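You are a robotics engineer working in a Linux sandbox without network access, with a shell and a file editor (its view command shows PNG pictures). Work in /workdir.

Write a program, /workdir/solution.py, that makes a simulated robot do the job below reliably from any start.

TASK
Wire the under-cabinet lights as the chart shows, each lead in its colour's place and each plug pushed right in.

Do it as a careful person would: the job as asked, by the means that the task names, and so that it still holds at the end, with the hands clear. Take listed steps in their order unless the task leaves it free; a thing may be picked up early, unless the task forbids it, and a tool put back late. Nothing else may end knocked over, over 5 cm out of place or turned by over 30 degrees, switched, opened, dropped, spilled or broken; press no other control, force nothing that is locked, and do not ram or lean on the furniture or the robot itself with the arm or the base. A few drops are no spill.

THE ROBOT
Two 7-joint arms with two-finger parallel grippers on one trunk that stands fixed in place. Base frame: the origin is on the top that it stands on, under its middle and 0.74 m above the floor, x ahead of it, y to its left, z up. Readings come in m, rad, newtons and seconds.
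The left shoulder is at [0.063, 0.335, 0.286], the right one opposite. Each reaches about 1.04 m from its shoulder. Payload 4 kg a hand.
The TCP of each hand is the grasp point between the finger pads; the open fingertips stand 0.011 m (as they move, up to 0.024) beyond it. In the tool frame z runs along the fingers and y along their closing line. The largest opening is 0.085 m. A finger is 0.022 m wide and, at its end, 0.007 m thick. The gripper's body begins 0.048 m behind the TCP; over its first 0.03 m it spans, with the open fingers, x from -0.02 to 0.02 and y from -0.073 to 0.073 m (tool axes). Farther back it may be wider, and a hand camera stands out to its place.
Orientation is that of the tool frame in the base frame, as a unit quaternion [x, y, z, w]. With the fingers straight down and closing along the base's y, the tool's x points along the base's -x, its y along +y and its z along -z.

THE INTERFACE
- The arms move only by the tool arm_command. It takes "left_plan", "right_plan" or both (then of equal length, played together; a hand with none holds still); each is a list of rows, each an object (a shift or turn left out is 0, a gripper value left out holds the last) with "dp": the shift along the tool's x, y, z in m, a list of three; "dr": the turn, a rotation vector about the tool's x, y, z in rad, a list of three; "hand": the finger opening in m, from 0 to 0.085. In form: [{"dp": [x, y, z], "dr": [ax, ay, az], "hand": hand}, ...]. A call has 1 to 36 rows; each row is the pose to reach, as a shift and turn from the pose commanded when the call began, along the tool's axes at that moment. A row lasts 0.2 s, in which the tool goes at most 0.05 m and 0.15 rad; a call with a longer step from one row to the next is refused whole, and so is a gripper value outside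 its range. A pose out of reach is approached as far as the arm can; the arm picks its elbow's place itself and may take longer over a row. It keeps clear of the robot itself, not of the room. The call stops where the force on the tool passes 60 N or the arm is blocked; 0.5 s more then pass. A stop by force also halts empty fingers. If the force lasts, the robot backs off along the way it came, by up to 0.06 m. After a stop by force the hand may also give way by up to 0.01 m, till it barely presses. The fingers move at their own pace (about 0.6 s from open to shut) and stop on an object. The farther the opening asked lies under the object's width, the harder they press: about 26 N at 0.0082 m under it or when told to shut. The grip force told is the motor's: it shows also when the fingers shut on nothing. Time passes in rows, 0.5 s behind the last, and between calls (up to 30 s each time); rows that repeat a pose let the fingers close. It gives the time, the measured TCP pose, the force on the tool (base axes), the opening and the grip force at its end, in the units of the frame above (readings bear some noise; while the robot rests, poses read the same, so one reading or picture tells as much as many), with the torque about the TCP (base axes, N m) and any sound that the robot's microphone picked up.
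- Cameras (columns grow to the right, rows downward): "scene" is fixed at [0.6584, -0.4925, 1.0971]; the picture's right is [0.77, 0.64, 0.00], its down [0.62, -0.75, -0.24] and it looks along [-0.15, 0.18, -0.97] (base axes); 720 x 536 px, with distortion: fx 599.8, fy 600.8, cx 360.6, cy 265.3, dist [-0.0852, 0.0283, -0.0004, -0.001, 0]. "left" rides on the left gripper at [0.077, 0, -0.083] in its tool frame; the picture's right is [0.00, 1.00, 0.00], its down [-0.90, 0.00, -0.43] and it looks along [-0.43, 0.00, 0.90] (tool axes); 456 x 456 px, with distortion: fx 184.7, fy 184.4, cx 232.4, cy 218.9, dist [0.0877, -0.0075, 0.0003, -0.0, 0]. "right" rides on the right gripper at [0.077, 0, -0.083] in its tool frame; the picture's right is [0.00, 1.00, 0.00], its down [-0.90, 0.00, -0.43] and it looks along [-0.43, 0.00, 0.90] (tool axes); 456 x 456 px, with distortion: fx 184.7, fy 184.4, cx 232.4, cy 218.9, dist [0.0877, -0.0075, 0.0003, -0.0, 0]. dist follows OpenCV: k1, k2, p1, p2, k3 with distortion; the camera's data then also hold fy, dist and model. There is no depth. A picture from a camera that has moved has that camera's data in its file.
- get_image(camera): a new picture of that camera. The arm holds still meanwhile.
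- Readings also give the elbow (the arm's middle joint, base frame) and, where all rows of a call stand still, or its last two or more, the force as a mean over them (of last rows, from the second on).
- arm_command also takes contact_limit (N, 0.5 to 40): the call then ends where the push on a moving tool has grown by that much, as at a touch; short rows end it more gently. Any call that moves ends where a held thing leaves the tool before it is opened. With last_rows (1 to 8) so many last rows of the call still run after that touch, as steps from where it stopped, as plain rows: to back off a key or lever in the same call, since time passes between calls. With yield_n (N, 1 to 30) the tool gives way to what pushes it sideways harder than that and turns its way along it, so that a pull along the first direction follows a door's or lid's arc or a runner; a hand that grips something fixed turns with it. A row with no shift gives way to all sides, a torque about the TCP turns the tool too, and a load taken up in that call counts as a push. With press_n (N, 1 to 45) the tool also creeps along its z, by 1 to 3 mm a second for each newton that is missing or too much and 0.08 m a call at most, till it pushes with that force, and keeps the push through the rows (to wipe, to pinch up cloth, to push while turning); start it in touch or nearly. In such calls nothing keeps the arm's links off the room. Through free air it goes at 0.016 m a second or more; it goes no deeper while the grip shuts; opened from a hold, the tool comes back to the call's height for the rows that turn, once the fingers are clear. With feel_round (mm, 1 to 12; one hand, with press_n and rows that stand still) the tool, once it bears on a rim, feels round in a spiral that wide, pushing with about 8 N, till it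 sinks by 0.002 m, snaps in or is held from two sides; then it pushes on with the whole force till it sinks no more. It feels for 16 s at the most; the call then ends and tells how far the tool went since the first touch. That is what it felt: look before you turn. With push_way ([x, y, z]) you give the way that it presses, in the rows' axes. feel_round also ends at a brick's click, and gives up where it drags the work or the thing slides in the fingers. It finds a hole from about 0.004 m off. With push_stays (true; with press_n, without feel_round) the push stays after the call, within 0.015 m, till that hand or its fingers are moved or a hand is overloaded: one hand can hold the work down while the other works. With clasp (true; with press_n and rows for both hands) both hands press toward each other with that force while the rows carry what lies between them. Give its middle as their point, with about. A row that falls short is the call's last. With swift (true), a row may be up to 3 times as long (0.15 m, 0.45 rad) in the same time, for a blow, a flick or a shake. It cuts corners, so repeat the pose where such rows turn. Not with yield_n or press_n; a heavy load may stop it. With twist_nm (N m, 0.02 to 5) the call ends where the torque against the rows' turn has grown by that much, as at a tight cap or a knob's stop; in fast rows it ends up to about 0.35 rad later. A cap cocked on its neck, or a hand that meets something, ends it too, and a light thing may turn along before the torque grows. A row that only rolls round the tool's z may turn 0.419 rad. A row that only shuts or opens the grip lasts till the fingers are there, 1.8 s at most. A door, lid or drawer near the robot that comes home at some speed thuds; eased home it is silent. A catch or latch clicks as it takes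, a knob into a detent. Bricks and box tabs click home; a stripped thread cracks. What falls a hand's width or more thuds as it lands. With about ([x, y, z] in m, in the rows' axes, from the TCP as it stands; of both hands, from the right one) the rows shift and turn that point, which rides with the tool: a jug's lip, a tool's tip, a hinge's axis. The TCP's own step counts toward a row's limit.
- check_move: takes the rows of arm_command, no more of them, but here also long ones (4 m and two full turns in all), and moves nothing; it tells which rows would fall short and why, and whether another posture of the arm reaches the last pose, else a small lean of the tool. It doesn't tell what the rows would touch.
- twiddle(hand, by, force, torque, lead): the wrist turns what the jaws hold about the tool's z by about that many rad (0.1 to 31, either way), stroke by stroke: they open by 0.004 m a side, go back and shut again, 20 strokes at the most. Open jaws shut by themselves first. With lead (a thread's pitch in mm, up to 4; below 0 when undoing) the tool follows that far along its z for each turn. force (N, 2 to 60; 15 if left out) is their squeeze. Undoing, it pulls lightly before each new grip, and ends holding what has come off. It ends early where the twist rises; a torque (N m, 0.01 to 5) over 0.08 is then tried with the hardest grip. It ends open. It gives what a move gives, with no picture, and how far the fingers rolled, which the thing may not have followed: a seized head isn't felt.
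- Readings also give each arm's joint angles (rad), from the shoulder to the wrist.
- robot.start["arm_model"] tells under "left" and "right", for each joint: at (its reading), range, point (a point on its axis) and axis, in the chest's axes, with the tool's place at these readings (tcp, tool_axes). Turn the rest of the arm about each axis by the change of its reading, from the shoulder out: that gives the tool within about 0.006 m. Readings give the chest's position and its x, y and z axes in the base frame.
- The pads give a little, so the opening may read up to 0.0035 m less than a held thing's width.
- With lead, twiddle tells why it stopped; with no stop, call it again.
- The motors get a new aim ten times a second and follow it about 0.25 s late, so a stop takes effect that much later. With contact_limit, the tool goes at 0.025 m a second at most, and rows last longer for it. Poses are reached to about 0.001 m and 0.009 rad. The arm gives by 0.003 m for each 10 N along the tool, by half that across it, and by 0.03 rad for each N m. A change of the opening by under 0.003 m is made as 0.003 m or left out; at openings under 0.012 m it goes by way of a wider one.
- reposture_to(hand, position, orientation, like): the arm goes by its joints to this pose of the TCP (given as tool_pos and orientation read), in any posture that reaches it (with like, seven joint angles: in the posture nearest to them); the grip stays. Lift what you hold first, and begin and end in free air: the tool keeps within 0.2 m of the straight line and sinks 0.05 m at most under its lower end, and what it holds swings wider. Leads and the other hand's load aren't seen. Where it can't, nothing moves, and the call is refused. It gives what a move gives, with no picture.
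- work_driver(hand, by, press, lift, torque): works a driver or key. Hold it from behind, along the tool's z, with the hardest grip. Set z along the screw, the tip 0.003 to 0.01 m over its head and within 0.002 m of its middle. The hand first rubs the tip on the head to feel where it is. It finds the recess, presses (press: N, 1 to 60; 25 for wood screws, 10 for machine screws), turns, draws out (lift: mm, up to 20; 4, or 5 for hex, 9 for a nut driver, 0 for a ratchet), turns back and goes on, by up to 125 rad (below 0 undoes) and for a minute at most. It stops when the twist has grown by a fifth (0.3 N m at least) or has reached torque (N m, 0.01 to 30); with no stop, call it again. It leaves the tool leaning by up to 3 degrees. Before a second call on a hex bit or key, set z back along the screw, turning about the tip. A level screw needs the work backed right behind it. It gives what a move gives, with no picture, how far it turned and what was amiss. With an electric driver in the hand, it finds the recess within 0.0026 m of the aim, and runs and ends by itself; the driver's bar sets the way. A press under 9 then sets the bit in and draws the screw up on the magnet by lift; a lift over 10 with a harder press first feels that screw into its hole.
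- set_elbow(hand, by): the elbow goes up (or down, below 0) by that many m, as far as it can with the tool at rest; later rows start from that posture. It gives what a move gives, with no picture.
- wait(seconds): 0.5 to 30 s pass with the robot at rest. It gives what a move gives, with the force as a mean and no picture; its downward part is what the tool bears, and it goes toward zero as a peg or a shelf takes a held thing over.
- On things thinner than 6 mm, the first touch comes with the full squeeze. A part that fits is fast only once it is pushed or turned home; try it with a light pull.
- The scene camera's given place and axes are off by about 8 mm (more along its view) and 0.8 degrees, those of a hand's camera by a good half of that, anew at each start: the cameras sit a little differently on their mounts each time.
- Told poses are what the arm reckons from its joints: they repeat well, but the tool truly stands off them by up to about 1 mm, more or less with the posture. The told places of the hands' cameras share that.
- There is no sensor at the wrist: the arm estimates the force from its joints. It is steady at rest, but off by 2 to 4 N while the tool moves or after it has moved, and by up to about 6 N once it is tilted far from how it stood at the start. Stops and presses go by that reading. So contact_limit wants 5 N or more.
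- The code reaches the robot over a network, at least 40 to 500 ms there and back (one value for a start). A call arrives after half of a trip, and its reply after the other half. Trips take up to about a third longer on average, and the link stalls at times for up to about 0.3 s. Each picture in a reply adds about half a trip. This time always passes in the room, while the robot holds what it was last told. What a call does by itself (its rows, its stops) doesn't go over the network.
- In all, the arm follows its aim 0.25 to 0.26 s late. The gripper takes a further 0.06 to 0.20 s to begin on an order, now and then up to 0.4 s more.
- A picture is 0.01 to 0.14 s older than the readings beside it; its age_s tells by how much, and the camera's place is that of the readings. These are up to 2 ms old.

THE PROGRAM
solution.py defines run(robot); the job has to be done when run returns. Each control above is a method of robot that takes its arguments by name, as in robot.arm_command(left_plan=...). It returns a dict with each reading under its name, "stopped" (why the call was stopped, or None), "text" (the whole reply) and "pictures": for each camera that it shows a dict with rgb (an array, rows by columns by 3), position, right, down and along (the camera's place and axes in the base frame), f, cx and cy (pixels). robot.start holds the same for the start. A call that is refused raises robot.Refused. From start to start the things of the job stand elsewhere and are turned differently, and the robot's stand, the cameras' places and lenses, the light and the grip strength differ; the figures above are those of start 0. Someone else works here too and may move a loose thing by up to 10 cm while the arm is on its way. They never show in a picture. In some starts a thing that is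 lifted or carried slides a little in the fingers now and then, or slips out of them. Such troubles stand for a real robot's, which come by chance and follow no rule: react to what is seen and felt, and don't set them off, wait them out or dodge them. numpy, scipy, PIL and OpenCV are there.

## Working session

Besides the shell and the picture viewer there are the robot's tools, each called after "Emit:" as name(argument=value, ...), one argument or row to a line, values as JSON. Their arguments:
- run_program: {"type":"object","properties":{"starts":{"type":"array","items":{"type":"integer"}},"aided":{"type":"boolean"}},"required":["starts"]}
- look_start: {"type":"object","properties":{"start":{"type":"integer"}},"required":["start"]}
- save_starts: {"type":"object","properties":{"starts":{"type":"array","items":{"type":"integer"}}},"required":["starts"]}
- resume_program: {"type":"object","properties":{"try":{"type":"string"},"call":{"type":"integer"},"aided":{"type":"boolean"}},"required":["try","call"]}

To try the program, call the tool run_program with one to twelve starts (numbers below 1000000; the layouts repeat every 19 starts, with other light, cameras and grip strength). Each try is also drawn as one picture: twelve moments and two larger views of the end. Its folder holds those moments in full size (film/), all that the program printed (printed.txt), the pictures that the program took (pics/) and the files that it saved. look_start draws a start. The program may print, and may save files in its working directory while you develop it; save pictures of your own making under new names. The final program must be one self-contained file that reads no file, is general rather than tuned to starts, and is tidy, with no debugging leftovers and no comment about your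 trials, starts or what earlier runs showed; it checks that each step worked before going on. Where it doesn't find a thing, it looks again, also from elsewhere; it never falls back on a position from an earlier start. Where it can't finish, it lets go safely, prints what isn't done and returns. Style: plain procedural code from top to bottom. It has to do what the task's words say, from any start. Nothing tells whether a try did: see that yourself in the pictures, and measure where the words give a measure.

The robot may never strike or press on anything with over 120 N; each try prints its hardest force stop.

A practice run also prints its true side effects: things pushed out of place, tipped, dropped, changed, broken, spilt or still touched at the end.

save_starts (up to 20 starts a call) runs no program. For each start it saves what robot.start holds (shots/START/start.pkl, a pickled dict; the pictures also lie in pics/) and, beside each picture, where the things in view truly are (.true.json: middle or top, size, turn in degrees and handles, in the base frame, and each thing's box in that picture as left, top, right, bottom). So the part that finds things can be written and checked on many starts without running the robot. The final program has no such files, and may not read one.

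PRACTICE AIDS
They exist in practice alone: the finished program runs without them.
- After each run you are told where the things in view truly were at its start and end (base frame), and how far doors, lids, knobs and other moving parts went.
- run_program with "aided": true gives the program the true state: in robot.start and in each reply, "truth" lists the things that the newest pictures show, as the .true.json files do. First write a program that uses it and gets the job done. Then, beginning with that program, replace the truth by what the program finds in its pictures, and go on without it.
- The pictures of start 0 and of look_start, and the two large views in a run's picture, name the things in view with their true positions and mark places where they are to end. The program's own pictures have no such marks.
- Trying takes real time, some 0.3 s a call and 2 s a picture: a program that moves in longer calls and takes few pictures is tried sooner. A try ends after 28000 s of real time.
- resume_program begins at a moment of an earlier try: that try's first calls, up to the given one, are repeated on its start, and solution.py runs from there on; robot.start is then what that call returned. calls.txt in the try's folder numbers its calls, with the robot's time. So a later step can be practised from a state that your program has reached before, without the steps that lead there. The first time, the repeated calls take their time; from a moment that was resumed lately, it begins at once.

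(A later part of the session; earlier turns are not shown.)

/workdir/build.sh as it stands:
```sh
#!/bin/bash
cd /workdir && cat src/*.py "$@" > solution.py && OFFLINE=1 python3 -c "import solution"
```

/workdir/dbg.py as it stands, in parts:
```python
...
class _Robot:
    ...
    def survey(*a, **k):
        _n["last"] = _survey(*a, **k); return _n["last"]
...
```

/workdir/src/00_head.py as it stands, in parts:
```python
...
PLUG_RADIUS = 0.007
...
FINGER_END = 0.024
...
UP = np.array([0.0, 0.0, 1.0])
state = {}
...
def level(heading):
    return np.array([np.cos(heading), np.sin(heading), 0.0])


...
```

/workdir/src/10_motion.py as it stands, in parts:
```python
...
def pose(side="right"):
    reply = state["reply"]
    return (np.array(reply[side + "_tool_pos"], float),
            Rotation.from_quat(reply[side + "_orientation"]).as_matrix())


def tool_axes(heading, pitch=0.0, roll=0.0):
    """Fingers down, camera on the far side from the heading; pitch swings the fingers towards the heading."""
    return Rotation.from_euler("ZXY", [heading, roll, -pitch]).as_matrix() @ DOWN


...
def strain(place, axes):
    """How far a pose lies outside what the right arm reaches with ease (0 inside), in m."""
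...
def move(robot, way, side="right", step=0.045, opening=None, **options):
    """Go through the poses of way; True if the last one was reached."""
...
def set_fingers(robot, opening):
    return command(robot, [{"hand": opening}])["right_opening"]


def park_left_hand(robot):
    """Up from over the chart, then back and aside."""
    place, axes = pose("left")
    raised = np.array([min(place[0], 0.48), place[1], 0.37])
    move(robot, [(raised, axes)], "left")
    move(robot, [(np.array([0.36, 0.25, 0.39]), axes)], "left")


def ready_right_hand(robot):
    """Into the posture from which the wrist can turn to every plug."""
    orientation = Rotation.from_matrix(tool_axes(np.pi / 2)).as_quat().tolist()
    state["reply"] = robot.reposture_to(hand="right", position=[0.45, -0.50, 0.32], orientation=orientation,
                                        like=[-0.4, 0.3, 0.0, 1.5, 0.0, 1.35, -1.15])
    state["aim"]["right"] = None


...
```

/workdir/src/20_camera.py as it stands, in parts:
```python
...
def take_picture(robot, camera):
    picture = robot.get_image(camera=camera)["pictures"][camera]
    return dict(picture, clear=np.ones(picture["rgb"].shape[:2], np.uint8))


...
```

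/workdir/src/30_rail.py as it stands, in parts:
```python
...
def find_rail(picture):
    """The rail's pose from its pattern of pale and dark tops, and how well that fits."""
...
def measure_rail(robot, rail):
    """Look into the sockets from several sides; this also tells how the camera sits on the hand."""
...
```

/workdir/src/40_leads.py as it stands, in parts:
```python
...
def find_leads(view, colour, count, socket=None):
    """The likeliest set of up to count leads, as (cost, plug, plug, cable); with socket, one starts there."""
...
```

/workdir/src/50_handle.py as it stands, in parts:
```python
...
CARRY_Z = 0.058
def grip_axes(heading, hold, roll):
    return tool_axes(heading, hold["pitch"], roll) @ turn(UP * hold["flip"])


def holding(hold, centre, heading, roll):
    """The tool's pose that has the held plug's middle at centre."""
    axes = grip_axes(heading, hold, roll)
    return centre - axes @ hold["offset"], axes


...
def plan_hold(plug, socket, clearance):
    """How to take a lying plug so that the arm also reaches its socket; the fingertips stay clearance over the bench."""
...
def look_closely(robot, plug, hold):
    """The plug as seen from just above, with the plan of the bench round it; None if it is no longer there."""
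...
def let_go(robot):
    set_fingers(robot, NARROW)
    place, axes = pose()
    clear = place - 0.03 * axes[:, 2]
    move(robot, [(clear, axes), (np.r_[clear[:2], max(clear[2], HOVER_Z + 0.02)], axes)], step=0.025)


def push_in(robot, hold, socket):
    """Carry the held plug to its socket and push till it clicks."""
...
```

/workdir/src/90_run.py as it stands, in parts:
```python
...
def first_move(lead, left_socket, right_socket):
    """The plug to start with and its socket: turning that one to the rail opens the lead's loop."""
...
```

```bash
cd /workdir && cat src/50_handle.py src/90_run.py dbg.py common.py exp1.py
```

```text
# ---------------------------------------------------------------- taking a plug and pushing it in

HOVER_Z = 0.09
CARRY_Z = 0.058


def grip_axes(heading, hold, roll):
    return tool_axes(heading, hold["pitch"], roll) @ turn(UP * hold["flip"])


def holding(hold, centre, heading, roll):
    """The tool's pose that has the held plug's middle at centre."""
    axes = grip_axes(heading, hold, roll)
    return centre - axes @ hold["offset"], axes


def socket_roll(hold, socket):
    """The roll about the plug that lets the arm reach the socket, and the strain that is left."""
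    rail = state["rail"]
    options = [(sum(strain(*holding(hold, on_rail(rail, SOCKETS[socket], y, SOCKET_Z), rail[2] + np.pi / 2, roll))
                    for y in (-0.05, 0.0)) + 0.01 * abs(roll), roll) for roll in np.radians(np.arange(-40, 41, 2.5))]
    return min(options)[::-1]


def plan_hold(plug, socket, clearance):
    """How to take a lying plug so that the arm also reaches its socket; the fingertips stay clearance over the bench."""
    centre = np.r_[plug["centre"], PLUG_RADIUS]
    options = []
    for flip in (0.0, np.pi):
        for pitch in np.radians([-10, 0, 5, 10, 15, 20, 25, 30]):
            for roll in np.radians([0, -5, 5, -10, 10, -15, 15]):
                lowest = (FINGER_END * np.cos(pitch) * np.cos(roll) + 0.011 * abs(np.sin(pitch))
                          + 0.017 * abs(np.sin(roll)))
                depth = (clearance + lowest - PLUG_RADIUS) / (np.cos(pitch) * np.cos(roll))
                hold = {"flip": flip, "pitch": pitch, "roll": roll}
                axes = grip_axes(plug["heading"], hold, roll)
                hold["offset"] = depth * UP + axes.T @ (0.0025 * level(plug["heading"]))
                options.append((strain(*holding(hold, centre, plug["heading"], roll)) + 0.03 * abs(pitch - 0.05)
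                                + 0.08 * abs(roll), hold))
    best = (np.inf, None)
    for cost, hold in sorted(options, key=lambda option: option[0]):
        if cost > best[0]:
            break
        roll, left = socket_roll(hold, socket)
        rail = state["rail"]
        start = lean_and_spin(*holding(hold, centre, plug["heading"], hold["roll"]))[1]
        end = lean_and_spin(*holding(hold, socket_place(rail, socket), rail[2] + np.pi / 2, roll))[1]
        best = min(best, (cost + left + 0.02 * abs(end - start), hold), key=lambda option: option[0])
    return best[1]


def look_closely(robot, plug, hold):
    """The plug as seen from just above, with the plan of the bench round it; None if it is no longer there."""
    centre = np.r_[plug["centre"], 0.0]
    axes = grip_axes(plug["heading"], hold, hold["roll"])
    place = centre - HOVER_Z * axes[:, 2] / -axes[2, 2] - 0.035 * axes[:, 0]
    place[2] = HOVER_Z
    move(robot, [(place + 0.04 * UP, axes), (place, axes)], opening=NARROW)
    view = bench_view([hand_picture(robot)], state["rail"], centre[:2] - 0.08, centre[:2] + 0.08)
    fits = [settle_plug(view, plug["colour"], centre + offset * level(plug["heading"] + np.pi / 2), plug["heading"])
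            for offset in (0.0, -0.005, 0.005)]
    fit = max(fits, key=lambda fit: fit["score"])
    same = np.linalg.norm(fit["centre"] - plug["centre"]) < 0.012 and abs(wrap(fit["heading"] - plug["heading"])) < 0.4
    return (fit if same and fit["score"] > min(0.7, plug["score"] - 0.12) else None), view


def holds_plug():
    return 0.0115 < state["reply"]["right_opening"] < 0.0155


def pick_up(robot, plug, socket):
    """Take the plug off the bench; returns how it is held, or None."""
    plug, view = look_closely(robot, plug, plan_hold(plug, socket, 0.0015))
    if plug is None:
        return None
    hold = plan_hold(plug, socket, 0.0015)
    place, axes = holding(hold, np.r_[plug["centre"], PLUG_RADIUS], plug["heading"], hold["roll"])
    move(robot, [(place + 0.045 * UP, axes), (place + 0.02 * UP, axes)], step=0.025)
    move(robot, [(place, axes)], step=0.005, contact_limit=12)
    set_fingers(robot, 0.0)
    if holds_plug():
        move(robot, [(place + (CARRY_Z - PLUG_RADIUS) * UP, axes)], step=0.02)
    if holds_plug():
        return hold
    let_go(robot)
    return None


def let_go(robot):
    set_fingers(robot, NARROW)
    place, axes = pose()
    clear = place - 0.03 * axes[:, 2]
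    move(robot, [(clear, axes), (np.r_[clear[:2], max(clear[2], HOVER_Z + 0.02)], axes)], step=0.025)


def push_in(robot, hold, socket):
    """Carry the held plug to its socket and push till it clicks."""
    rail = state["rail"]
    roll = socket_roll(hold, socket)[0]

    def at(out, z=SOCKET_Z):
        return holding(hold, on_rail(rail, SOCKETS[socket], -out, z), rail[2] + np.pi / 2, roll)

    move(robot, [at(0.05, CARRY_Z)], step=0.02)
    move(robot, [at(0.045, 0.058), at(0.04), at(PLUG_HALF + 0.005)], step=0.012)
    if not holds_plug():
        return False
    way = at(0.0)[1].T @ level(rail[2] + np.pi / 2)
    reply = command(robot, [{}] * 8, press_n=28, feel_round=5, push_way=way.tolist())
    state["aim"]["right"] = None
    return "snap" in str(reply.get("heard"))


def put_down(robot, hold, socket):
    """Lay the held plug on the bench in front of its socket."""
    rail = state["rail"]
    place, axes = pose()
    move(robot, [(place - 0.03 * level(rail[2] + np.pi / 2), axes)], step=0.01)
    move(robot, [holding(hold, on_rail(rail, SOCKETS[socket], -0.06, PLUG_RADIUS + 0.004), rail[2] + np.pi / 2, 0.0)],
         step=0.01, contact_limit=10)


# ---------------------------------------------------------------- the job

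def survey(robot, anchor):
    """A plan of the bench in front of the rail; one of its pictures is taken right over the socket anchor."""
    rail = state["rail"]
    stations = np.unique(np.clip([x for x in SOCKETS[anchor] + 0.22 * np.arange(-3, 4) if -0.12 < x < 0.74], -0.02, 0.64))
    if pose()[0][0] > on_rail(rail, 0.3, 0, 0)[0]:
        stations = stations[::-1]
    pictures = []
    for x in stations:
        target = on_rail(rail, x, -0.095, 0.0)
        move(robot, [camera_pose(target, target + 0.26 * UP, tool_axes(rail[2] - np.pi / 2))], opening=NARROW)
        if len(pictures) == 1:
            raise_elbow(robot)
        pictures.append(hand_picture(robot))
    return bench_view(pictures, rail, rail[:2] + [-0.22, -0.26], rail[:2] + [0.78, 0.02])


def first_move(lead, left_socket, right_socket):
    """The plug to start with and its socket: turning that one to the rail opens the lead's loop."""
    _, one, other, _ = lead
    ahead = level(one["heading"]) + level(other["heading"])
    if np.cross(ahead, np.r_[one["centre"] - other["centre"], 0.0])[2] < 0:
        one, other = other, one
    return (one, left_socket) if ahead[0] > 0 else (other, right_socket)


def next_move(robot, colour, left_socket, right_socket):
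    """The plug to take next for this line of the chart, and its socket; None if it is not found."""
    seated = [name for name in (left_socket, right_socket) if name in state["seated"]]
    view = survey(robot, seated[0] if seated else left_socket)
    count = sum(shade == colour and not {left, right} <= state["seated"] for shade, left, right in CHART)
    leads = find_leads(view, colour, count, *seated)
    if seated:
        socket = right_socket if seated[0] == left_socket else left_socket
        return next(((lead[2], socket) for lead in leads if "socket" in lead[1]), None)
    moves = [first_move(lead, left_socket, right_socket) for lead in leads]
    return min(moves, key=lambda m: np.linalg.norm(m[0]["centre"] - socket_place(state["rail"], m[1])[:2]), default=None)


def run(robot):
    state.update(reply=robot.start, aim={}, seated=set())
    park_left_hand(robot)
    ready_right_hand(robot)
    rail, score = find_rail(take_picture(robot, "scene"))
    state["rail"], state["camera error"], good = measure_rail(robot, rail)
    for colour, left_socket, right_socket in CHART:
        for _ in range(5):
            if {left_socket, right_socket} <= state["seated"]:
                break
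            job = next_move(robot, colour, left_socket, right_socket)
            hold = job and pick_up(robot, *job)
            if hold:
                if push_in(robot, hold, job[1]):
                    state["seated"].add(job[1])
                elif holds_plug():
                    put_down(robot, hold, job[1])
                let_go(robot)
    survey(robot, "splitter 2")
    print("not plugged in:", [name for name in SOCKETS if name not in state["seated"]])


# ======== development logging (not part of the final program)
import time as _time, sys as _sys
import os as _os
_log = None if _os.environ.get("OFFLINE") else open("log.txt", "w")
_n = {"call": 0, "view": 0}
def _p(*a):
    if _log: print(*a, file=_log, flush=True)
def _r(x, k=1000): return np.round(np.asarray(x, float) * k, 1).tolist()
class _Robot:
    def __init__(self, robot): self._r = robot
    def __getattr__(self, name):
        f = getattr(self._r, name)
        if not callable(f) or name == "Refused": return f
        def g(**kw):
            r = f(**kw); _n["call"] += 1
            if r.get("truth"): _n["truth"] = r["truth"]
            if name != "get_image":
                extra = [l for l in r["text"].split("\n") if l and not l.startswith(("t:", "left_", "right_", "chest", "truth", "right joints", "left joints"))]
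                fr = _sys._getframe(1)
                while fr.f_code.co_name in ("command", "move", "set_fingers") or fr.f_code.co_name.startswith("_"): fr = fr.f_back
                _p(f"  #{_n['call']} t={r['t']:.0f} {fr.f_code.co_name}", _r(r["right_tool_pos"]), "F", r["right_wrist_force"], "o", r["right_opening"], r["right_grip_force"], "q3", r["right_joint angles"][2], *[e[:130] for e in extra])
            return r
        return g
def _mosaic(view, k=1):
    G = plane(np.r_[view["origin"], LEAD_PLANE], [1, 0, 0], [0, 1, 0], (view["seen"].shape[0] * k, view["seen"].shape[1] * k), CELL / k)
    P = view["pictures"]; C = [sample(p, G) for p in P]
    d = np.stack([np.linalg.norm(G - p["position"], axis=2) + 10 * ~c[1] for p, c in zip(P, C)])
    M = np.take_along_axis(np.stack([c[0] for c in C]), d.argmin(0)[None, ..., None], 0)[0]
    return np.ascontiguousarray((M * 150 / np.median(M[..., 1])).clip(0, 255).astype(np.uint8)[::-1])
def _px(view, p, k=1):
    c = (np.asarray(p)[:2] - view["origin"]) / CELL
    return int(round(c[0] * k)), int(round(view["seen"].shape[0] * k - 1 - c[1] * k))
def _arrow(im, view, p, k=1, col=(255, 0, 255)):
    a = level(p["heading"])[:2]
    cv2.arrowedLine(im, _px(view, p["centre"] - 0.023 * a, k), _px(view, p["centre"] + 0.023 * a, k), col, 1, cv2.LINE_AA, tipLength=0.2)
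def _save(name, im, text):
    _n["view"] += 1
    cv2.putText(im, f"#{_n['call']} " + text, (3, im.shape[0] - 5), 0, 0.4, (255, 255, 0), 1)
    cv2.imwrite(f"v{_n['view']:02d}_{name}.jpg", im[..., ::-1], [1, 92])
def _keep(view):
    import pickle
    pics = [{k: (cv2.imencode(".png", v)[1] if k in ("rgb", "clear") else v) for k, v in p.items()} for p in view["pictures"]]
    pickle.dump((pics, view["origin"], view["seen"].shape, {k: v for k, v in state.items() if k != "reply"}, _n["call"]), open(f"v{_n['view']:02d}.pkl", "wb"))
def _wrap(name):
    def deco(after):
        f = globals().get(name)
        if f is None or not _log: return
        def _g(*a, **kw):
            t = _time.process_time(); out = f(*a, **kw); after(out, _time.process_time() - t, *a, **kw); return out
        globals()[name] = _g
    return deco
@_wrap("measure_rail")
def _a(out, dt, *a): _p("CAL", out[0].round(5).tolist(), out[1].round(5).tolist(), out[2])
@_wrap("find_leads")
def _a(out, dt, view, colour, count, socket=None):
    im = _mosaic(view)
    for cost, a, b, cable in out:
        for q in cable[::2]: cv2.circle(im, _px(view, q), 0, (255, 0, 0), 1)
        _arrow(im, view, a); _arrow(im, view, b)
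    text = f"{colour} {count} {socket} " + " ".join(f"{l[0]:.0f}({l[1]['score']:.2f},{l[2]['score']:.2f})" for l in out)
    _save("survey", im, text); _keep(view); _p("LEADS", _n["view"], text, f"{dt:.1f}s")
@_wrap("look_closely")
def _a(out, dt, robot, plug, hold):
    fit, view = out; im = _mosaic(view, 2)
    _arrow(im, view, plug, 2, (0, 255, 255))
    if fit: _arrow(im, view, fit, 2)
    text = f"{fit['score']:.2f}" if fit else "gone"
    _save("close", im, text); _keep(view)
    near = [t for t in _n.get("truth", []) if "plug" in t["name"]]
    err = min((np.array(t["centre"]) - np.r_[fit["centre"], 0.007] for t in near), key=np.linalg.norm) if fit and near else []
    _p("CLOSE", _n["view"], text, _r(plug["centre"]), round(np.degrees(plug["heading"])), fit and _r(fit["centre"] - plug["centre"]), "err", _r(err),
       "flip/pitch/roll", np.degrees([hold["flip"], hold["pitch"], hold["roll"]]).round().tolist())
@_wrap("pick_up")
def _a(out, dt, robot, plug, socket): _p("PICK", socket, bool(out)); _n["s"] = _n.get("s", "") + ("" if out else "p")
@_wrap("push_in")
def _a(out, dt, robot, hold, socket): _p("PUSH", socket, out, _r(socket_place(state["rail"], socket))); _n["s"] = _n.get("s", "") + ("+" if out else "x")
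@_wrap("next_move")
def _a(out, dt, *a): _n["s"] = _n.get("s", "") + ("" if out else "?")
_run = run
def run(robot):
    global survey
    _survey = survey
    def survey(*a, **k):
        _n["last"] = _survey(*a, **k); return _n["last"]
    try: _run(_Robot(robot))
    finally:
        if "last" in _n: _save("survey", _mosaic(_n["last"]), "last"); _keep(_n["last"])
        print("STEPS", _n.get("s")); _p("STEPS", _n.get("s"))
import os; os.environ['OFFLINE']='1'
import pickle, json, numpy as np, cv2
def load(s): return pickle.load(open(f'/workdir/shots/{s}/start.pkl','rb'))
def truth(s,c='scene'): return json.load(open(f'/workdir/shots/{s}/pics/000_{c}.true.json'))['things']
def project(cam,P):
    P=np.asarray(P,float); d=P-np.asarray(cam['position'])
    z=d@np.asarray(cam['along']); x=d@np.asarray(cam['right'])/z; y=d@np.asarray(cam['down'])/z
    k1,k2,p1,p2,k3=cam['dist']; r2=x*x+y*y; g=1+r2*(k1+r2*(k2+r2*k3))
    return np.stack([cam['cx']+cam['f']*(x*g+2*p1*x*y+p2*(r2+2*x*x)),cam['cy']+cam['fy']*(y*g+p1*(r2+2*y*y)+2*p2*x*y)],-1)
def ortho(cam,z,x0,x1,y0,y1,res):
    X,Y=np.meshgrid(np.arange(x0,x1,res),np.arange(y1,y0,-res))
    uv=project(cam,np.stack([X,Y,X*0+z],-1)).astype(np.float32)
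    return cv2.remap(cam['rgb'],uv[...,0],uv[...,1],cv2.INTER_CUBIC)
def loadpic(path):
    cam=json.load(open(path[:-4]+'.json')); cam={k:(np.array(v) if isinstance(v,list) else v) for k,v in cam.items()}
    cam['rgb']=cv2.imread(path)[...,::-1].copy(); return cam
def save(p,im): cv2.imwrite(p,np.ascontiguousarray(im[...,::-1]) if im.ndim==3 else im)
def sheet(files,out,cols=3,scale=1.0,crop=None):
    ims=[]
    for f in files:
        im=cv2.imread(f)
        if crop: im=im[crop[1]:crop[3],crop[0]:crop[2]]
        im=cv2.resize(im,None,fx=scale,fy=scale,interpolation=cv2.INTER_CUBIC)
        cv2.putText(im,f.split('/')[-1][:-4],(4,14),0,0.45,(0,255,255),1); ims.append(im)
    h=max(i.shape[0] for i in ims); w=max(i.shape[1] for i in ims)
    ims=[cv2.copyMakeBorder(i,0,h-i.shape[0],0,w-i.shape[1],0) for i in ims]
    while len(ims)%cols: ims.append(ims[0]*0)
    cv2.imwrite(out,np.vstack([np.hstack(ims[k:k+cols]) for k in range(0,len(ims),cols)]))
def ortho_y(cam,y,x0,x1,z0,z1,res):
    X,Z=np.meshgrid(np.arange(x0,x1,res),np.arange(z1,z0,-res))
    uv=project(cam,np.stack([X,X*0+y,Z],-1)).astype(np.float32)
    return cv2.remap(cam['rgb'],uv[...,0],uv[...,1],cv2.INTER_CUBIC)
def ray(cam,uv):
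    K=np.array([[cam['f'],0,cam['cx']],[0,cam['fy'],cam['cy']],[0,0,1]])
    n=cv2.undistortPointsIter(np.asarray(uv,float).reshape(-1,1,2),K,np.asarray(cam['dist'],float),None,None,(3,50,1e-9)).reshape(-1,2)
    d=n[:,:1]*cam['right']+n[:,1:]*cam['down']+cam['along']
    return d/np.linalg.norm(d,axis=1,keepdims=True)
def tri(obs):
    A=np.zeros((3,3));b=np.zeros(3)
    for cam,uv in obs:
        d=ray(cam,uv)[0]; M=np.eye(3)-np.outer(d,d); A+=M; b+=M@cam['position']
    return np.linalg.solve(A,b)
from scipy.spatial.transform import Rotation as Rot
def fix(cam,e):
    c=dict(cam); M=np.stack([cam['right'],cam['down'],cam['along']],1)
    c['position']=cam['position']+M@e[:3]; M=M@Rot.from_rotvec(e[3:6]).as_matrix()
    c['right'],c['down'],c['along']=M.T
    return c
def grid(im,x0,y1,res,step=0.01,lab=1):
    im=np.ascontiguousarray(im)
    for x in np.arange(np.ceil(x0/step)*step,x0+im.shape[1]*res,step):
        u=int(round((x-x0)/res)); cv2.line(im,(u,0),(u,8),(255,255,0),1)
        if round(x/step)%lab==0: cv2.putText(im,f'{x*1000:.0f}',(u-10,20),0,0.35,(255,255,0),1)
    for y in np.arange(np.floor(y1/step)*step,y1-im.shape[0]*res,-step):
        v=int(round((y1-y)/res)); cv2.line(im,(0,v),(8,v),(255,255,0),1)
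        if round(y/step)%lab==0: cv2.putText(im,f'{y*1000:.0f}',(10,v+4),0,0.35,(255,255,0),1)
    return im
def br(im,g=1.7): return np.clip(im*g,0,255).astype(np.uint8)
import glob,re
def handpic(path,err,opening=0.024):
    import solution as S
    p=loadpic(path)
    M=np.stack([p['right'],p['down'],p['along']],1)
    T=np.array([[0,1,0],[-0.903,0,-0.43],[-0.43,0,0.903]]).T
    axes=M@T.T; place=p['position']-axes@S.CAMERA_IN_TOOL
    p['clear']=np.ones(p['rgb'].shape[:2],np.uint8); q=S.without_gripper(S.corrected(p,np.array(err)),place,axes,opening); q['tool']=(place,axes); return q
def scenepic(path):
    p=loadpic(path); p['clear']=np.ones(p['rgb'].shape[:2],np.uint8); return p
def mosaic(view):
    import solution as S
    G=S.plane(np.r_[view['origin'],S.LEAD_PLANE],[1,0,0],[0,1,0],view['seen'].shape,0.001)
    P=view['pictures']; C=[S.sample(p,G) for p in P]
    dist=np.stack([np.linalg.norm(G-p['position'],axis=2)+10*~c[1] for p,c in zip(P,C)])
    k=dist.argmin(0); M=np.take_along_axis(np.stack([c[0] for c in C]),k[None,...,None],0)[0]
    M=M*150/np.median(M[...,1])
    return np.ascontiguousarray(M.clip(0,255).astype(np.uint8)[::-1])
def px(view,p,k=1): 
    c=(np.asarray(p)[:2]-view['origin'])/0.001
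    return int(round((c[0]+.5)*k)),int(round((view['seen'].shape[0]-0.5-c[1])*k))
def mapimg(view): return np.ascontiguousarray((np.stack([view['black'],view['white'],view['blue']],-1)*255).astype(np.uint8)[::-1])
def drawplug(im,view,p,col=(255,0,255),k=1):
    import solution as S
    a=S.level(p['heading'])[:2]
    cv2.arrowedLine(im,px(view,p['centre']-0.023*a,k),px(view,p['centre']+0.023*a,k),col,1,cv2.LINE_AA,tipLength=0.2)
    cv2.putText(im,f"{p['score']*100:.0f}",px(view,p['centre']+[0,0.009*(1 if a[0]>0 else -2)],k),0,0.36,col,1)
def runcal(d):
    for l in open(d+'/printed.txt'):
        if l.startswith('CAL'):
            a=re.findall(r'\[[^\]]*\]',l); return np.array(eval(a[0])),np.array(eval(a[1]))
def rightpics(d): return sorted(glob.glob(d+'/pics/*right.png'))
def lasts(n,out='v/a.png',scale=0.8,cols=2):
    ds=sorted(glob.glob(f'runs/{n:03d}_*'),key=lambda d:int(d.split('start')[1])); ims=[]
    for d in ds:
        im=cv2.resize(cv2.imread(sorted(glob.glob(d+'/*survey.jpg'))[-1]),None,fx=scale,fy=scale,interpolation=cv2.INTER_AREA)
        cv2.putText(im,d.split('_')[1],(4,16),0,0.55,(0,255,255),2); ims.append(im)
    while len(ims)%cols: ims.append(ims[0]*0)
    cv2.imwrite(out,np.vstack([np.hstack(ims[k:k+cols]) for k in range(0,len(ims),cols)]))

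VARIANT = ("outer", 0.06)
def run(robot):
    global CARRY_Z
    state.update(reply=robot.start, aim={}, seated=set())
    park_left_hand(robot); ready_right_hand(robot)
    rail, score = find_rail(take_picture(robot, "scene"))
    state["rail"], state["camera error"], good = measure_rail(robot, rail)
    leads = find_leads(survey(robot, "splitter 2"), "white", 3)
    L = [l for l in leads if np.cos(l[1]["heading"]) > 0][0]
    R = min([l for l in leads if np.cos(l[1]["heading"]) < 0], key=lambda l: l[1]["centre"][1])
    CARRY_Z = VARIANT[1]
    for lead, socks in ((R, ("light 2", "splitter 2")), (L, ("splitter 1", "light 1"))):
        outer, inner = sorted(lead[1:3], key=lambda p: p["centre"][1])
        plug, socket = {"inner": (inner, socks[0]), "outer": (outer, socks[1]), "cross": (outer, socks[0])}[VARIANT[0]]
        hold = pick_up(robot, plug, socket)
        if hold:
            if push_in(robot, hold, socket): state["seated"].add(socket)
            let_go(robot)
    survey(robot, "splitter 2")
```

```bash
cd /workdir && ls runs | tr '\n' ' ' && ls runs/009_start1 runs/011_start8 | head -60; cat shots/0/pics/000_scene.true.json | head -c 3000
```

```text
002_start0 003_start0 004_start0 005_start0 006_start0 007_start1 007_start14 007_start17 007_start2 007_start5 007_start6 007_start8 007_start9 008_start1 008_start10 008_start14 008_start17 008_start3 008_start4 008_start7 008_start8 009_start1 009_start14 009_start17 009_start3 009_start7 009_start8 010_start1 010_start10 010_start17 010_start3 010_start5 010_start8 011_start1 011_start10 011_start17 011_start3 011_start5 011_start8 runs/009_start1:
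calls.txt
film
film.png
pics
printed.txt
solution.py
v01.pkl
v01_survey.jpg

runs/011_start8:
calls.txt
film
film.png
log.txt
pics
printed.txt
solution.py
v01.pkl
v01_survey.jpg
v02.pkl
v02_close.jpg
v03.pkl
v03_close.jpg
v04.pkl
v04_survey.jpg
{"time_s": 0.0, "things": [{"name": "black lead", "centre": [0.175, -0.248, 0.003], "corners": [[0.243, -0.266, 0.007], [0.242, -0.226, 0.007], [0.117, -0.239, 0.002], [0.119, -0.265, 0.002]], "top_z": 0.007, "box": [225, 133, 284, 179]}, {"name": "black plug", "centre": [0.264, -0.266, 0.007], "size": [0.014, 0.014, 0.046], "yaw": 105.0, "tilt": 90, "foot_top_z": [0.0, 0.014], "box": [269, 178, 289, 193]}, {"name": "black plug", "centre": [0.263, -0.226, 0.007], "size": [0.014, 0.014, 0.046], "yaw": -94.0, "tilt": 90, "foot_top_z": [0.0, 0.014], "box": [283, 163, 302, 178]}, {"name": "blue lead", "centre": [0.46, -0.275, 0.003], "corners": [[0.531, -0.273, 0.007], [0.517, -0.236, 0.007], [0.403, -0.275, 0.002], [0.413, -0.305, 0.002]], "top_z": 0.007, "box": [323, 232, 389, 275]}, {"name": "blue plug", "centre": [0.551, -0.265, 0.007], "size": [0.014, 0.014, 0.046], "yaw": 114.0, "tilt": 90, "foot_top_z": [0.0, 0.014], "box": [383, 272, 406, 284]}, {"name": "blue plug", "centre": [0.537, -0.228, 0.007], "size": [0.014, 0.014, 0.046], "yaw": -74.0, "tilt": 90, "foot_top_z": [0.0, 0.014], "box": [389, 253, 412, 264]}, {"name": "white lead", "centre": [0.778, -0.217, 0.002], "corners": [[0.868, -0.22, 0.002], [0.865, -0.194, 0.002], [0.67, -0.215, 0.007], [0.685, -0.252, 0.007]], "top_z": 0.007, "box": [456, 296, 553, 370]}, {"name": "white plug", "centre": [0.666, -0.26, 0.007], "size": [0.014, 0.014, 0.046], "yaw": 114.0, "tilt": 90, "foot_top_z": [0.0, 0.014], "box": [432, 309, 457, 320]}, {"name": "white plug", "centre": [0.65,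 -0.223, 0.007], "size": [0.014, 0.014, 0.046], "yaw": -70.0, "tilt": 90, "foot_top_z": [0.0, 0.014], "box": [438, 288, 463, 299]}, {"name": "white lead", "centre": [0.29, -0.341, 0.002], "corners": [[0.394, -0.356, 0.007], [0.392, -0.316, 0.007], [0.199, -0.331, 0.002], [0.203, -0.362, 0.002]], "top_z": 0.007, "box": [222, 190, 312, 262]}, {"name": "white plug", "centre": [0.414, -0.355, 0.007], "size": [0.014, 0.014, 0.046], "yaw": 96.0, "tilt": 90, "foot_top_z": [0.0, 0.014], "box": [297, 260, 317, 276]}, {"name": "white plug", "centre": [0.413, -0.315, 0.007], "size": [0.014, 0.014, 0.046], "yaw": -92.0, "tilt": 90, "foot_top_z": [0.0, 0.014], "box": [311, 244, 331, 259]}, {"name": "white lead", "centre": [0.651, -0.333, 0.002], "corners": [[0.739, -0.346, 0.002], [0.737, -0.316, 0.002], [0.547, -0.313, 0.007], [0.547, -0.353, 0.007]], "top_z": 0.007, "box": [363, 296, 458, 378]}, {"name": "white plug", "centre": [0.527, -0.353, 0.007], "size": [0.014, 0.014, 0.046], "yaw": 93.0, "tilt": 90, "foot_top_z": [0.0, 0.014], "box": [345, 297, 365, 314]}, {"name": "white plug", "centre": [0.527, -0.313, 0.007], "size": [0.014, 0.014, 0.046], "yaw": -95.0, "tilt": 90, "foot_top_z": [0.0, 0.014], "box": [359, 281, 378, 297]}, {"name": "wiring chart", "centre": [0.501, 0.055, 0.133], "size": [0.42, 0.193, 0.265], "yaw": 0.0, "tilt": 0, "foot_top_z": [0.0, 0.265], "box": [363, -15, 635, 241]}]}
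```

View /workdir/start0/pics/000_scene.png

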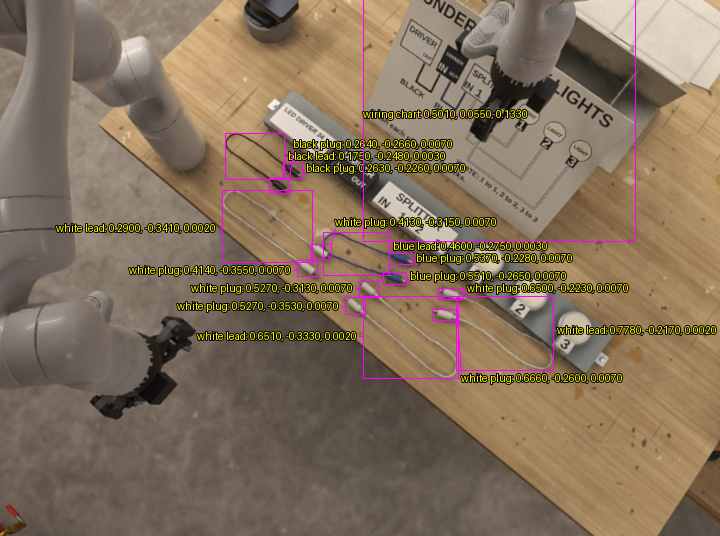

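```bash
cd /workdir && ls shots | tr '\n' ' ' && cat > t_ch.py <<'E'
from common import *
ims=[]
for s in range(19):
    im=cv2.imread(f'shots/{s}/pics/000_left.png')
    cv2.putText(im,str(s),(4,20),0,0.7,(0,255,255),2)
    ims.append(cv2.resize(im,None,fx=0.7,fy=0.7,interpolation=cv2.INTER_AREA))
ims.append(ims[0]*0)
cv2.imwrite('v/a.png',np.vstack([np.hstack(ims[k:k+5]) for k in range(0,20,5)]))
E
python3 t_ch.py
```

```text
0 1 10 11 12 13 14 15 16 17 18 2 3 4 5 6 7 8 9 
```

View /workdir/v/a.png

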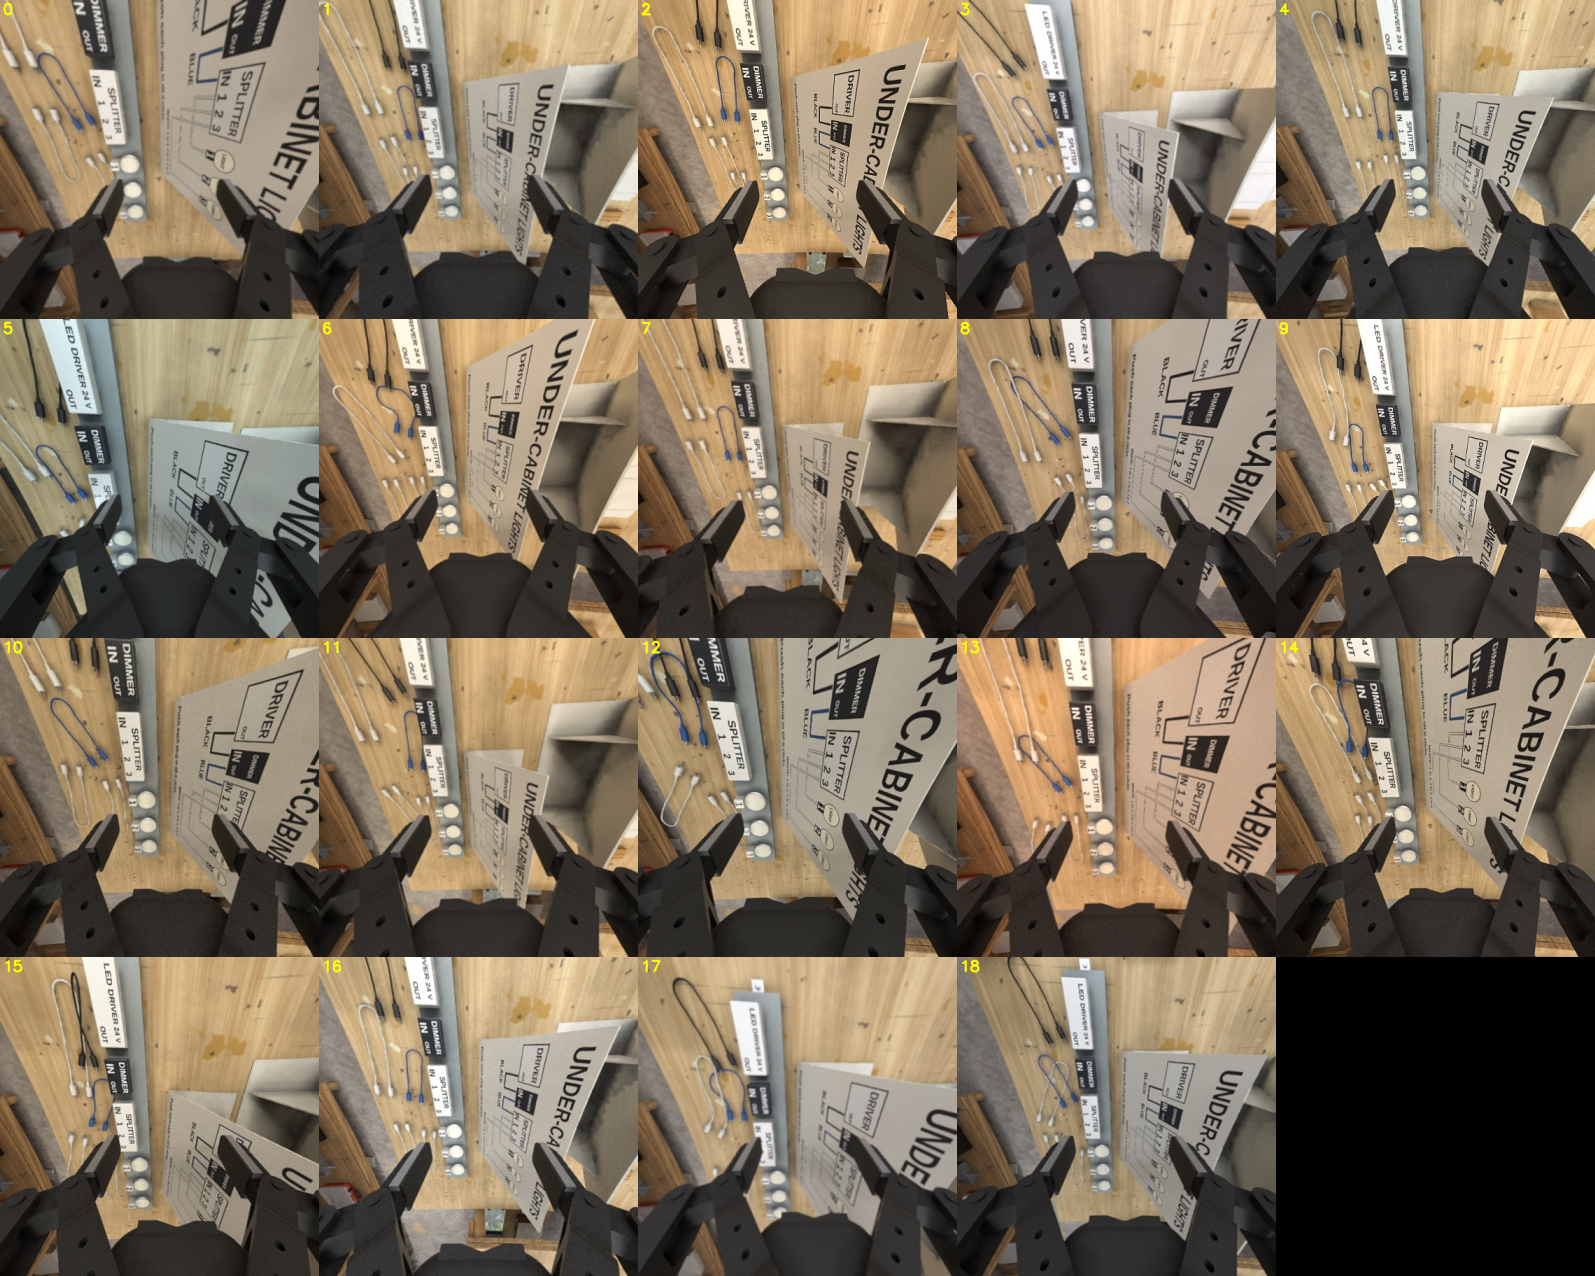

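```bash
cd /workdir && cat > exp2.py <<'E'

def run(robot):
    state.update(reply=robot.start, aim={}, seated=set())
    park_left_hand(robot); ready_right_hand(robot)
    rail, score = find_rail(take_picture(robot, "scene"))
    state["rail"], state["camera error"], good = measure_rail(robot, rail)
    rail = state["rail"]
    view = survey(robot, "splitter 2")
    lead = find_leads(view, "blue", 1)[0]
    plug, socket = first_move(lead, "dimmer OUT", "splitter IN")
    # high grip, rear offset
    plug, _ = look_closely(robot, plug, plan_hold(plug, socket, 0.0045))
    hold = plan_hold(plug, socket, 0.0045)
    axes = grip_axes(plug["heading"], hold, hold["roll"])
    hold["offset"] = hold["offset"] + axes.T @ (0.009 * level(plug["heading"]))
    place, axes = holding(hold, np.r_[plug["centre"], PLUG_RADIUS], plug["heading"], hold["roll"])
    move(robot, [(place + 0.045 * UP, axes), (place + 0.02 * UP, axes)], step=0.025)
    move(robot, [(place, axes)], step=0.005, contact_limit=12)
    set_fingers(robot, 0.0)
    move(robot, [(place + (CARRY_Z - PLUG_RADIUS) * UP, axes)], step=0.02)
    ok = push_in(robot, hold, socket)
    take_picture(robot, "right")
    # pull out again
    place, axes = pose()
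    for k in range(1, 9):
        move(robot, [(place - 0.0025 * k * level(rail[2] + np.pi / 2), axes)], step=0.002)
    take_picture(robot, "right")
    ok = push_in(robot, hold, socket)
    let_go(robot)
    if ok: state["seated"].add(socket)
    # cable pinch
    view = survey(robot, "splitter 2")
    lead = find_leads(view, "black", 1)[0]
    cable = lead[3]
    g, d = cable[8], cable[6] - cable[10]
    heading = np.arctan2(d[1], d[0])
    opts = [(strain(np.r_[g, 0.024], tool_axes(heading + f)), f) for f in (0, np.pi)]
    axes = tool_axes(heading + min(opts)[1])
    place = np.r_[g, FINGER_END]
    move(robot, [(place + 0.09 * UP, axes), (place + 0.01 * UP, axes)], step=0.025, opening=0.016)
    take_picture(robot, "right")
    move(robot, [(place - 0.004 * UP, axes)], step=0.002, contact_limit=6)
    place = pose()[0]
    move(robot, [(place + 0.0005 * UP, axes)])
    set_fingers(robot, 0.0)
    take_picture(robot, "right")
    move(robot, [(place + 0.003 * UP - 0.04 * level(heading), axes)], step=0.005, contact_limit=8)
    take_picture(robot, "right")
    move(robot, [(place + 0.04 * UP - 0.04 * level(heading), axes)], step=0.01)
    take_picture(robot, "right"); take_picture(robot, "scene")
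    move(robot, [(place + 0.004 * UP - 0.04 * level(heading) + [0, -0.03, 0], axes)], step=0.01)
    let_go(robot)
    survey(robot, "splitter 2")
E
./build.sh exp2.py dbg.py
```

```text
(no output)
```

Emit:
run_program(
  starts=[1,3,8,17],
)

```text
start 1: the program ran to its end; ended at 124 s after 83 calls; force stops 0; side effects: none; picture: runs/012_start1/film.png
truly, at the start (base frame, m): black lead middle [0.234, -0.284, 0.003]; black plug middle [0.323, -0.306, 0.007], turned 102.0 degrees; black plug middle [0.324, -0.266, 0.007], turned -97.0 degrees; blue lead middle [0.438, -0.283, 0.003]; blue plug middle [0.527, -0.304, 0.007], turned 99.0 degrees; blue plug middle [0.527, -0.264, 0.007], turned -103.0 degrees; white lead middle [0.674, -0.358, 0.002]; white plug middle [0.557, -0.395, 0.007], turned 98.0 degrees; white plug middle [0.546, -0.356, 0.007], turned -88.0 degrees; white lead middle [0.319, -0.396, 0.002]; white plug middle [0.444, -0.407, 0.007], turned 97.0 degrees; white plug middle [0.441, -0.367, 0.007], turned -90.0 degrees; white lead middle [0.789, -0.336, 0.003]; white plug middle [0.669, -0.349, 0.007], turned -96.0 degrees; white plug middle [0.662, -0.31, 0.007], turned -100.0 degrees; wiring chart middle [0.57, -0.005, 0.133], turned 1.0 degrees
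truly, at the end (base frame, m): black lead middle [0.234, -0.284, 0.003]; black plug middle [0.323, -0.306, 0.007], turned 102.0 degrees; black plug middle [0.324, -0.266, 0.007], turned -97.0 degrees; blue lead middle [0.401, -0.356, 0.008]; blue plug middle [0.494, -0.312, 0.007], turned -53.0 degrees; blue plug middle [0.387, -0.253, 0.029], turned -66.0 degrees; white lead middle [0.674, -0.358, 0.002]; white plug middle [0.557, -0.395, 0.007], turned 98.0 degrees; white plug middle [0.546, -0.356, 0.007], turned -88.0 degrees; white lead middle [0.324, -0.424, 0.002]; white plug middle [0.445, -0.411, 0.007], turned -77.0 degrees; white plug middle [0.445, -0.395, 0.007], turned -67.0 degrees; white lead middle [0.789, -0.336, 0.003]; white plug middle [0.669, -0.349, 0.007], turned -96.0 degrees; white plug middle [0.662, -0.31, 0.007], turned -100.0 degrees; leaflet middle [0.54, 0.221, 0.133], turned 180.0 degrees
STEPS +x

start 3: the program ran to its end; ended at 146 s after 84 calls; force stops 0; side effects: none; picture: runs/012_start3/film.png
truly, at the start (base frame, m): black lead middle [0.246, -0.367, 0.003]; black plug middle [0.332, -0.337, 0.007], turned 136.0 degrees; black plug middle [0.311, -0.303, 0.007], turned -64.0 degrees; blue lead middle [0.455, -0.33, 0.003]; blue plug middle [0.546, -0.32, 0.007], turned 118.0 degrees; blue plug middle [0.533, -0.282, 0.007], turned -83.0 degrees; white lead middle [0.814, -0.281, 0.002]; white plug middle [0.695, -0.32, 0.007], turned 102.0 degrees; white plug middle [0.689, -0.28, 0.007], turned -86.0 degrees; white lead middle [0.436, -0.407, 0.002]; white plug middle [0.562, -0.409, 0.007], turned 101.0 degrees; white plug middle [0.557, -0.37, 0.007], turned -86.0 degrees; white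 lead middle [0.776, -0.414, 0.002]; white plug middle [0.65, -0.419, 0.007], turned 86.0 degrees; white plug middle [0.655, -0.379, 0.007], turned -101.0 degrees; wiring chart middle [0.644, 0.001, 0.133], turned 2.0 degrees
truly, at the end (base frame, m): black lead middle [0.246, -0.367, 0.003]; black plug middle [0.332, -0.337, 0.007], turned 136.0 degrees; black plug middle [0.311, -0.303, 0.007], turned -64.0 degrees; blue lead middle [0.436, -0.356, 0.009]; blue plug middle [0.529, -0.329, 0.007], turned -51.0 degrees; blue plug middle [0.437, -0.249, 0.031], turned -164.0 degrees; white lead middle [0.814, -0.281, 0.002]; white plug middle [0.695, -0.32, 0.007], turned 102.0 degrees; white plug middle [0.689, -0.28, 0.007], turned -86.0 degrees; white lead middle [0.443, -0.435, 0.001]; white plug middle [0.562, -0.411, 0.007], turned -82.0 degrees; white plug middle [0.556, -0.375, 0.007], turned -63.0 degrees; white lead middle [0.776, -0.414, 0.002]; white plug middle [0.65, -0.419, 0.007], turned 86.0 degrees; white plug middle [0.655, -0.379, 0.007], turned -101.0 degrees; leaflet middle [0.59, 0.221, 0.133], turned 180.0 degrees
STEPS ++

start 8: the program ran to its end; ended at 147 s after 83 calls; force stops 0; side effects: none; picture: runs/012_start8/film.png
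truly, at the start (base frame, m): black lead middle [0.17, -0.239, 0.003]; black plug middle [0.259, -0.257, 0.007], turned 105.0 degrees; black plug middle [0.259, -0.217, 0.007], turned -95.0 degrees; blue lead middle [0.366, -0.295, 0.003]; blue plug middle [0.452, -0.264, 0.007], turned 130.0 degrees; blue plug middle [0.431, -0.231, 0.007], turned -65.0 degrees; white lead middle [0.787, -0.234, 0.002]; white plug middle [0.663, -0.253, 0.007], turned 93.0 degrees; white plug middle [0.663, -0.212, 0.007], turned -95.0 degrees; white lead middle [0.38, -0.349, 0.003]; white plug middle [0.505, -0.365, 0.007], turned -88.0 degrees; white plug middle [0.503, -0.325, 0.007], turned -86.0 degrees; white lead middle [0.696, -0.285, 0.002]; white plug middle [0.588, -0.284, 0.007], turned 110.0 degrees; white plug middle [0.576, -0.245, 0.007], turned -78.0 degrees; wiring chart middle [0.467, 0.032, 0.133], turned -2.0 degrees
truly, at the end (base frame, m): black lead middle [0.17, -0.239, 0.003]; black plug middle [0.259, -0.257, 0.007], turned 105.0 degrees; black plug middle [0.259, -0.217, 0.007], turned -95.0 degrees; blue lead middle [0.367, -0.301, 0.008]; blue plug middle [0.449, -0.267, 0.007], turned -52.0 degrees; blue plug middle [0.387, -0.204, 0.029], turned -66.0 degrees; white lead middle [0.787, -0.234, 0.002]; white plug middle [0.663, -0.212, 0.007], turned -95.0 degrees; white lead middle [0.38, -0.355, 0.003]; white plug middle [0.505, -0.365, 0.007], turned -89.0 degrees; white plug middle [0.503, -0.325, 0.007], turned -86.0 degrees; white lead middle [0.696, -0.285, 0.002]; white plug middle [0.588, -0.284, 0.007], turned 110.0 degrees; white plug middle [0.576, -0.245, 0.007], turned -78.0 degrees; leaflet middle [0.54, 0.271, 0.133], turned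 180.0 degrees; wiring chart middle [0.467, 0.032, 0.133], turned -2.0 degrees
STEPS xx

start 17: the program ran to its end; ended at 132 s after 83 calls; force stops 0; side effects: none; picture: runs/012_start17/film.png
truly, at the start (base frame, m): black lead middle [0.243, -0.269, 0.003]; black plug middle [0.334, -0.26, 0.007], turned 112.0 degrees; black plug middle [0.322, -0.222, 0.007], turned -79.0 degrees; blue lead middle [0.395, -0.249, 0.003]; blue plug middle [0.476, -0.262, 0.007], turned 92.0 degrees; blue plug middle [0.478, -0.222, 0.007], turned -99.0 degrees; white lead middle [0.823, -0.28, 0.002]; white plug middle [0.698, -0.27, 0.007], turned 79.0 degrees; white plug middle [0.707, -0.231, 0.007], turned -109.0 degrees; white lead middle [0.412, -0.292, 0.004]; white plug middle [0.519, -0.335, 0.007], turned 59.0 degrees; white plug middle [0.54, -0.302, 0.007], turned 61.0 degrees; white lead middle [0.826, -0.367, 0.002]; white plug middle [0.7, -0.358, 0.007], turned 80.0 degrees; white plug middle [0.71, -0.318, 0.007], turned -108.0 degrees; wiring chart middle [0.535, 0.03, 0.133], turned -1.0 degrees
truly, at the end (base frame, m): black lead middle [0.242, -0.269, 0.003]; black plug middle [0.332, -0.261, 0.007], turned 120.0 degrees; black plug middle [0.322, -0.222, 0.007], turned -79.0 degrees; blue lead middle [0.393, -0.256, 0.009]; blue plug middle [0.476, -0.262, 0.007], turned 95.0 degrees; blue plug middle [0.437, -0.199, 0.03], turned -16.0 degrees; white lead middle [0.823, -0.28, 0.002]; white lead middle [0.412, -0.292, 0.004]; white plug middle [0.519, -0.335, 0.007], turned 59.0 degrees; white plug middle [0.54, -0.302, 0.007], turned 64.0 degrees; white lead middle [0.826, -0.367, 0.002]; white plug middle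 [0.7, -0.358, 0.007], turned 80.0 degrees; white plug middle [0.71, -0.318, 0.007], turned -108.0 degrees; leaflet middle [0.59, 0.271, 0.133], turned 180.0 degrees; wiring chart middle [0.535, 0.03, 0.133], turned -1.0 degrees
STEPS +x
```

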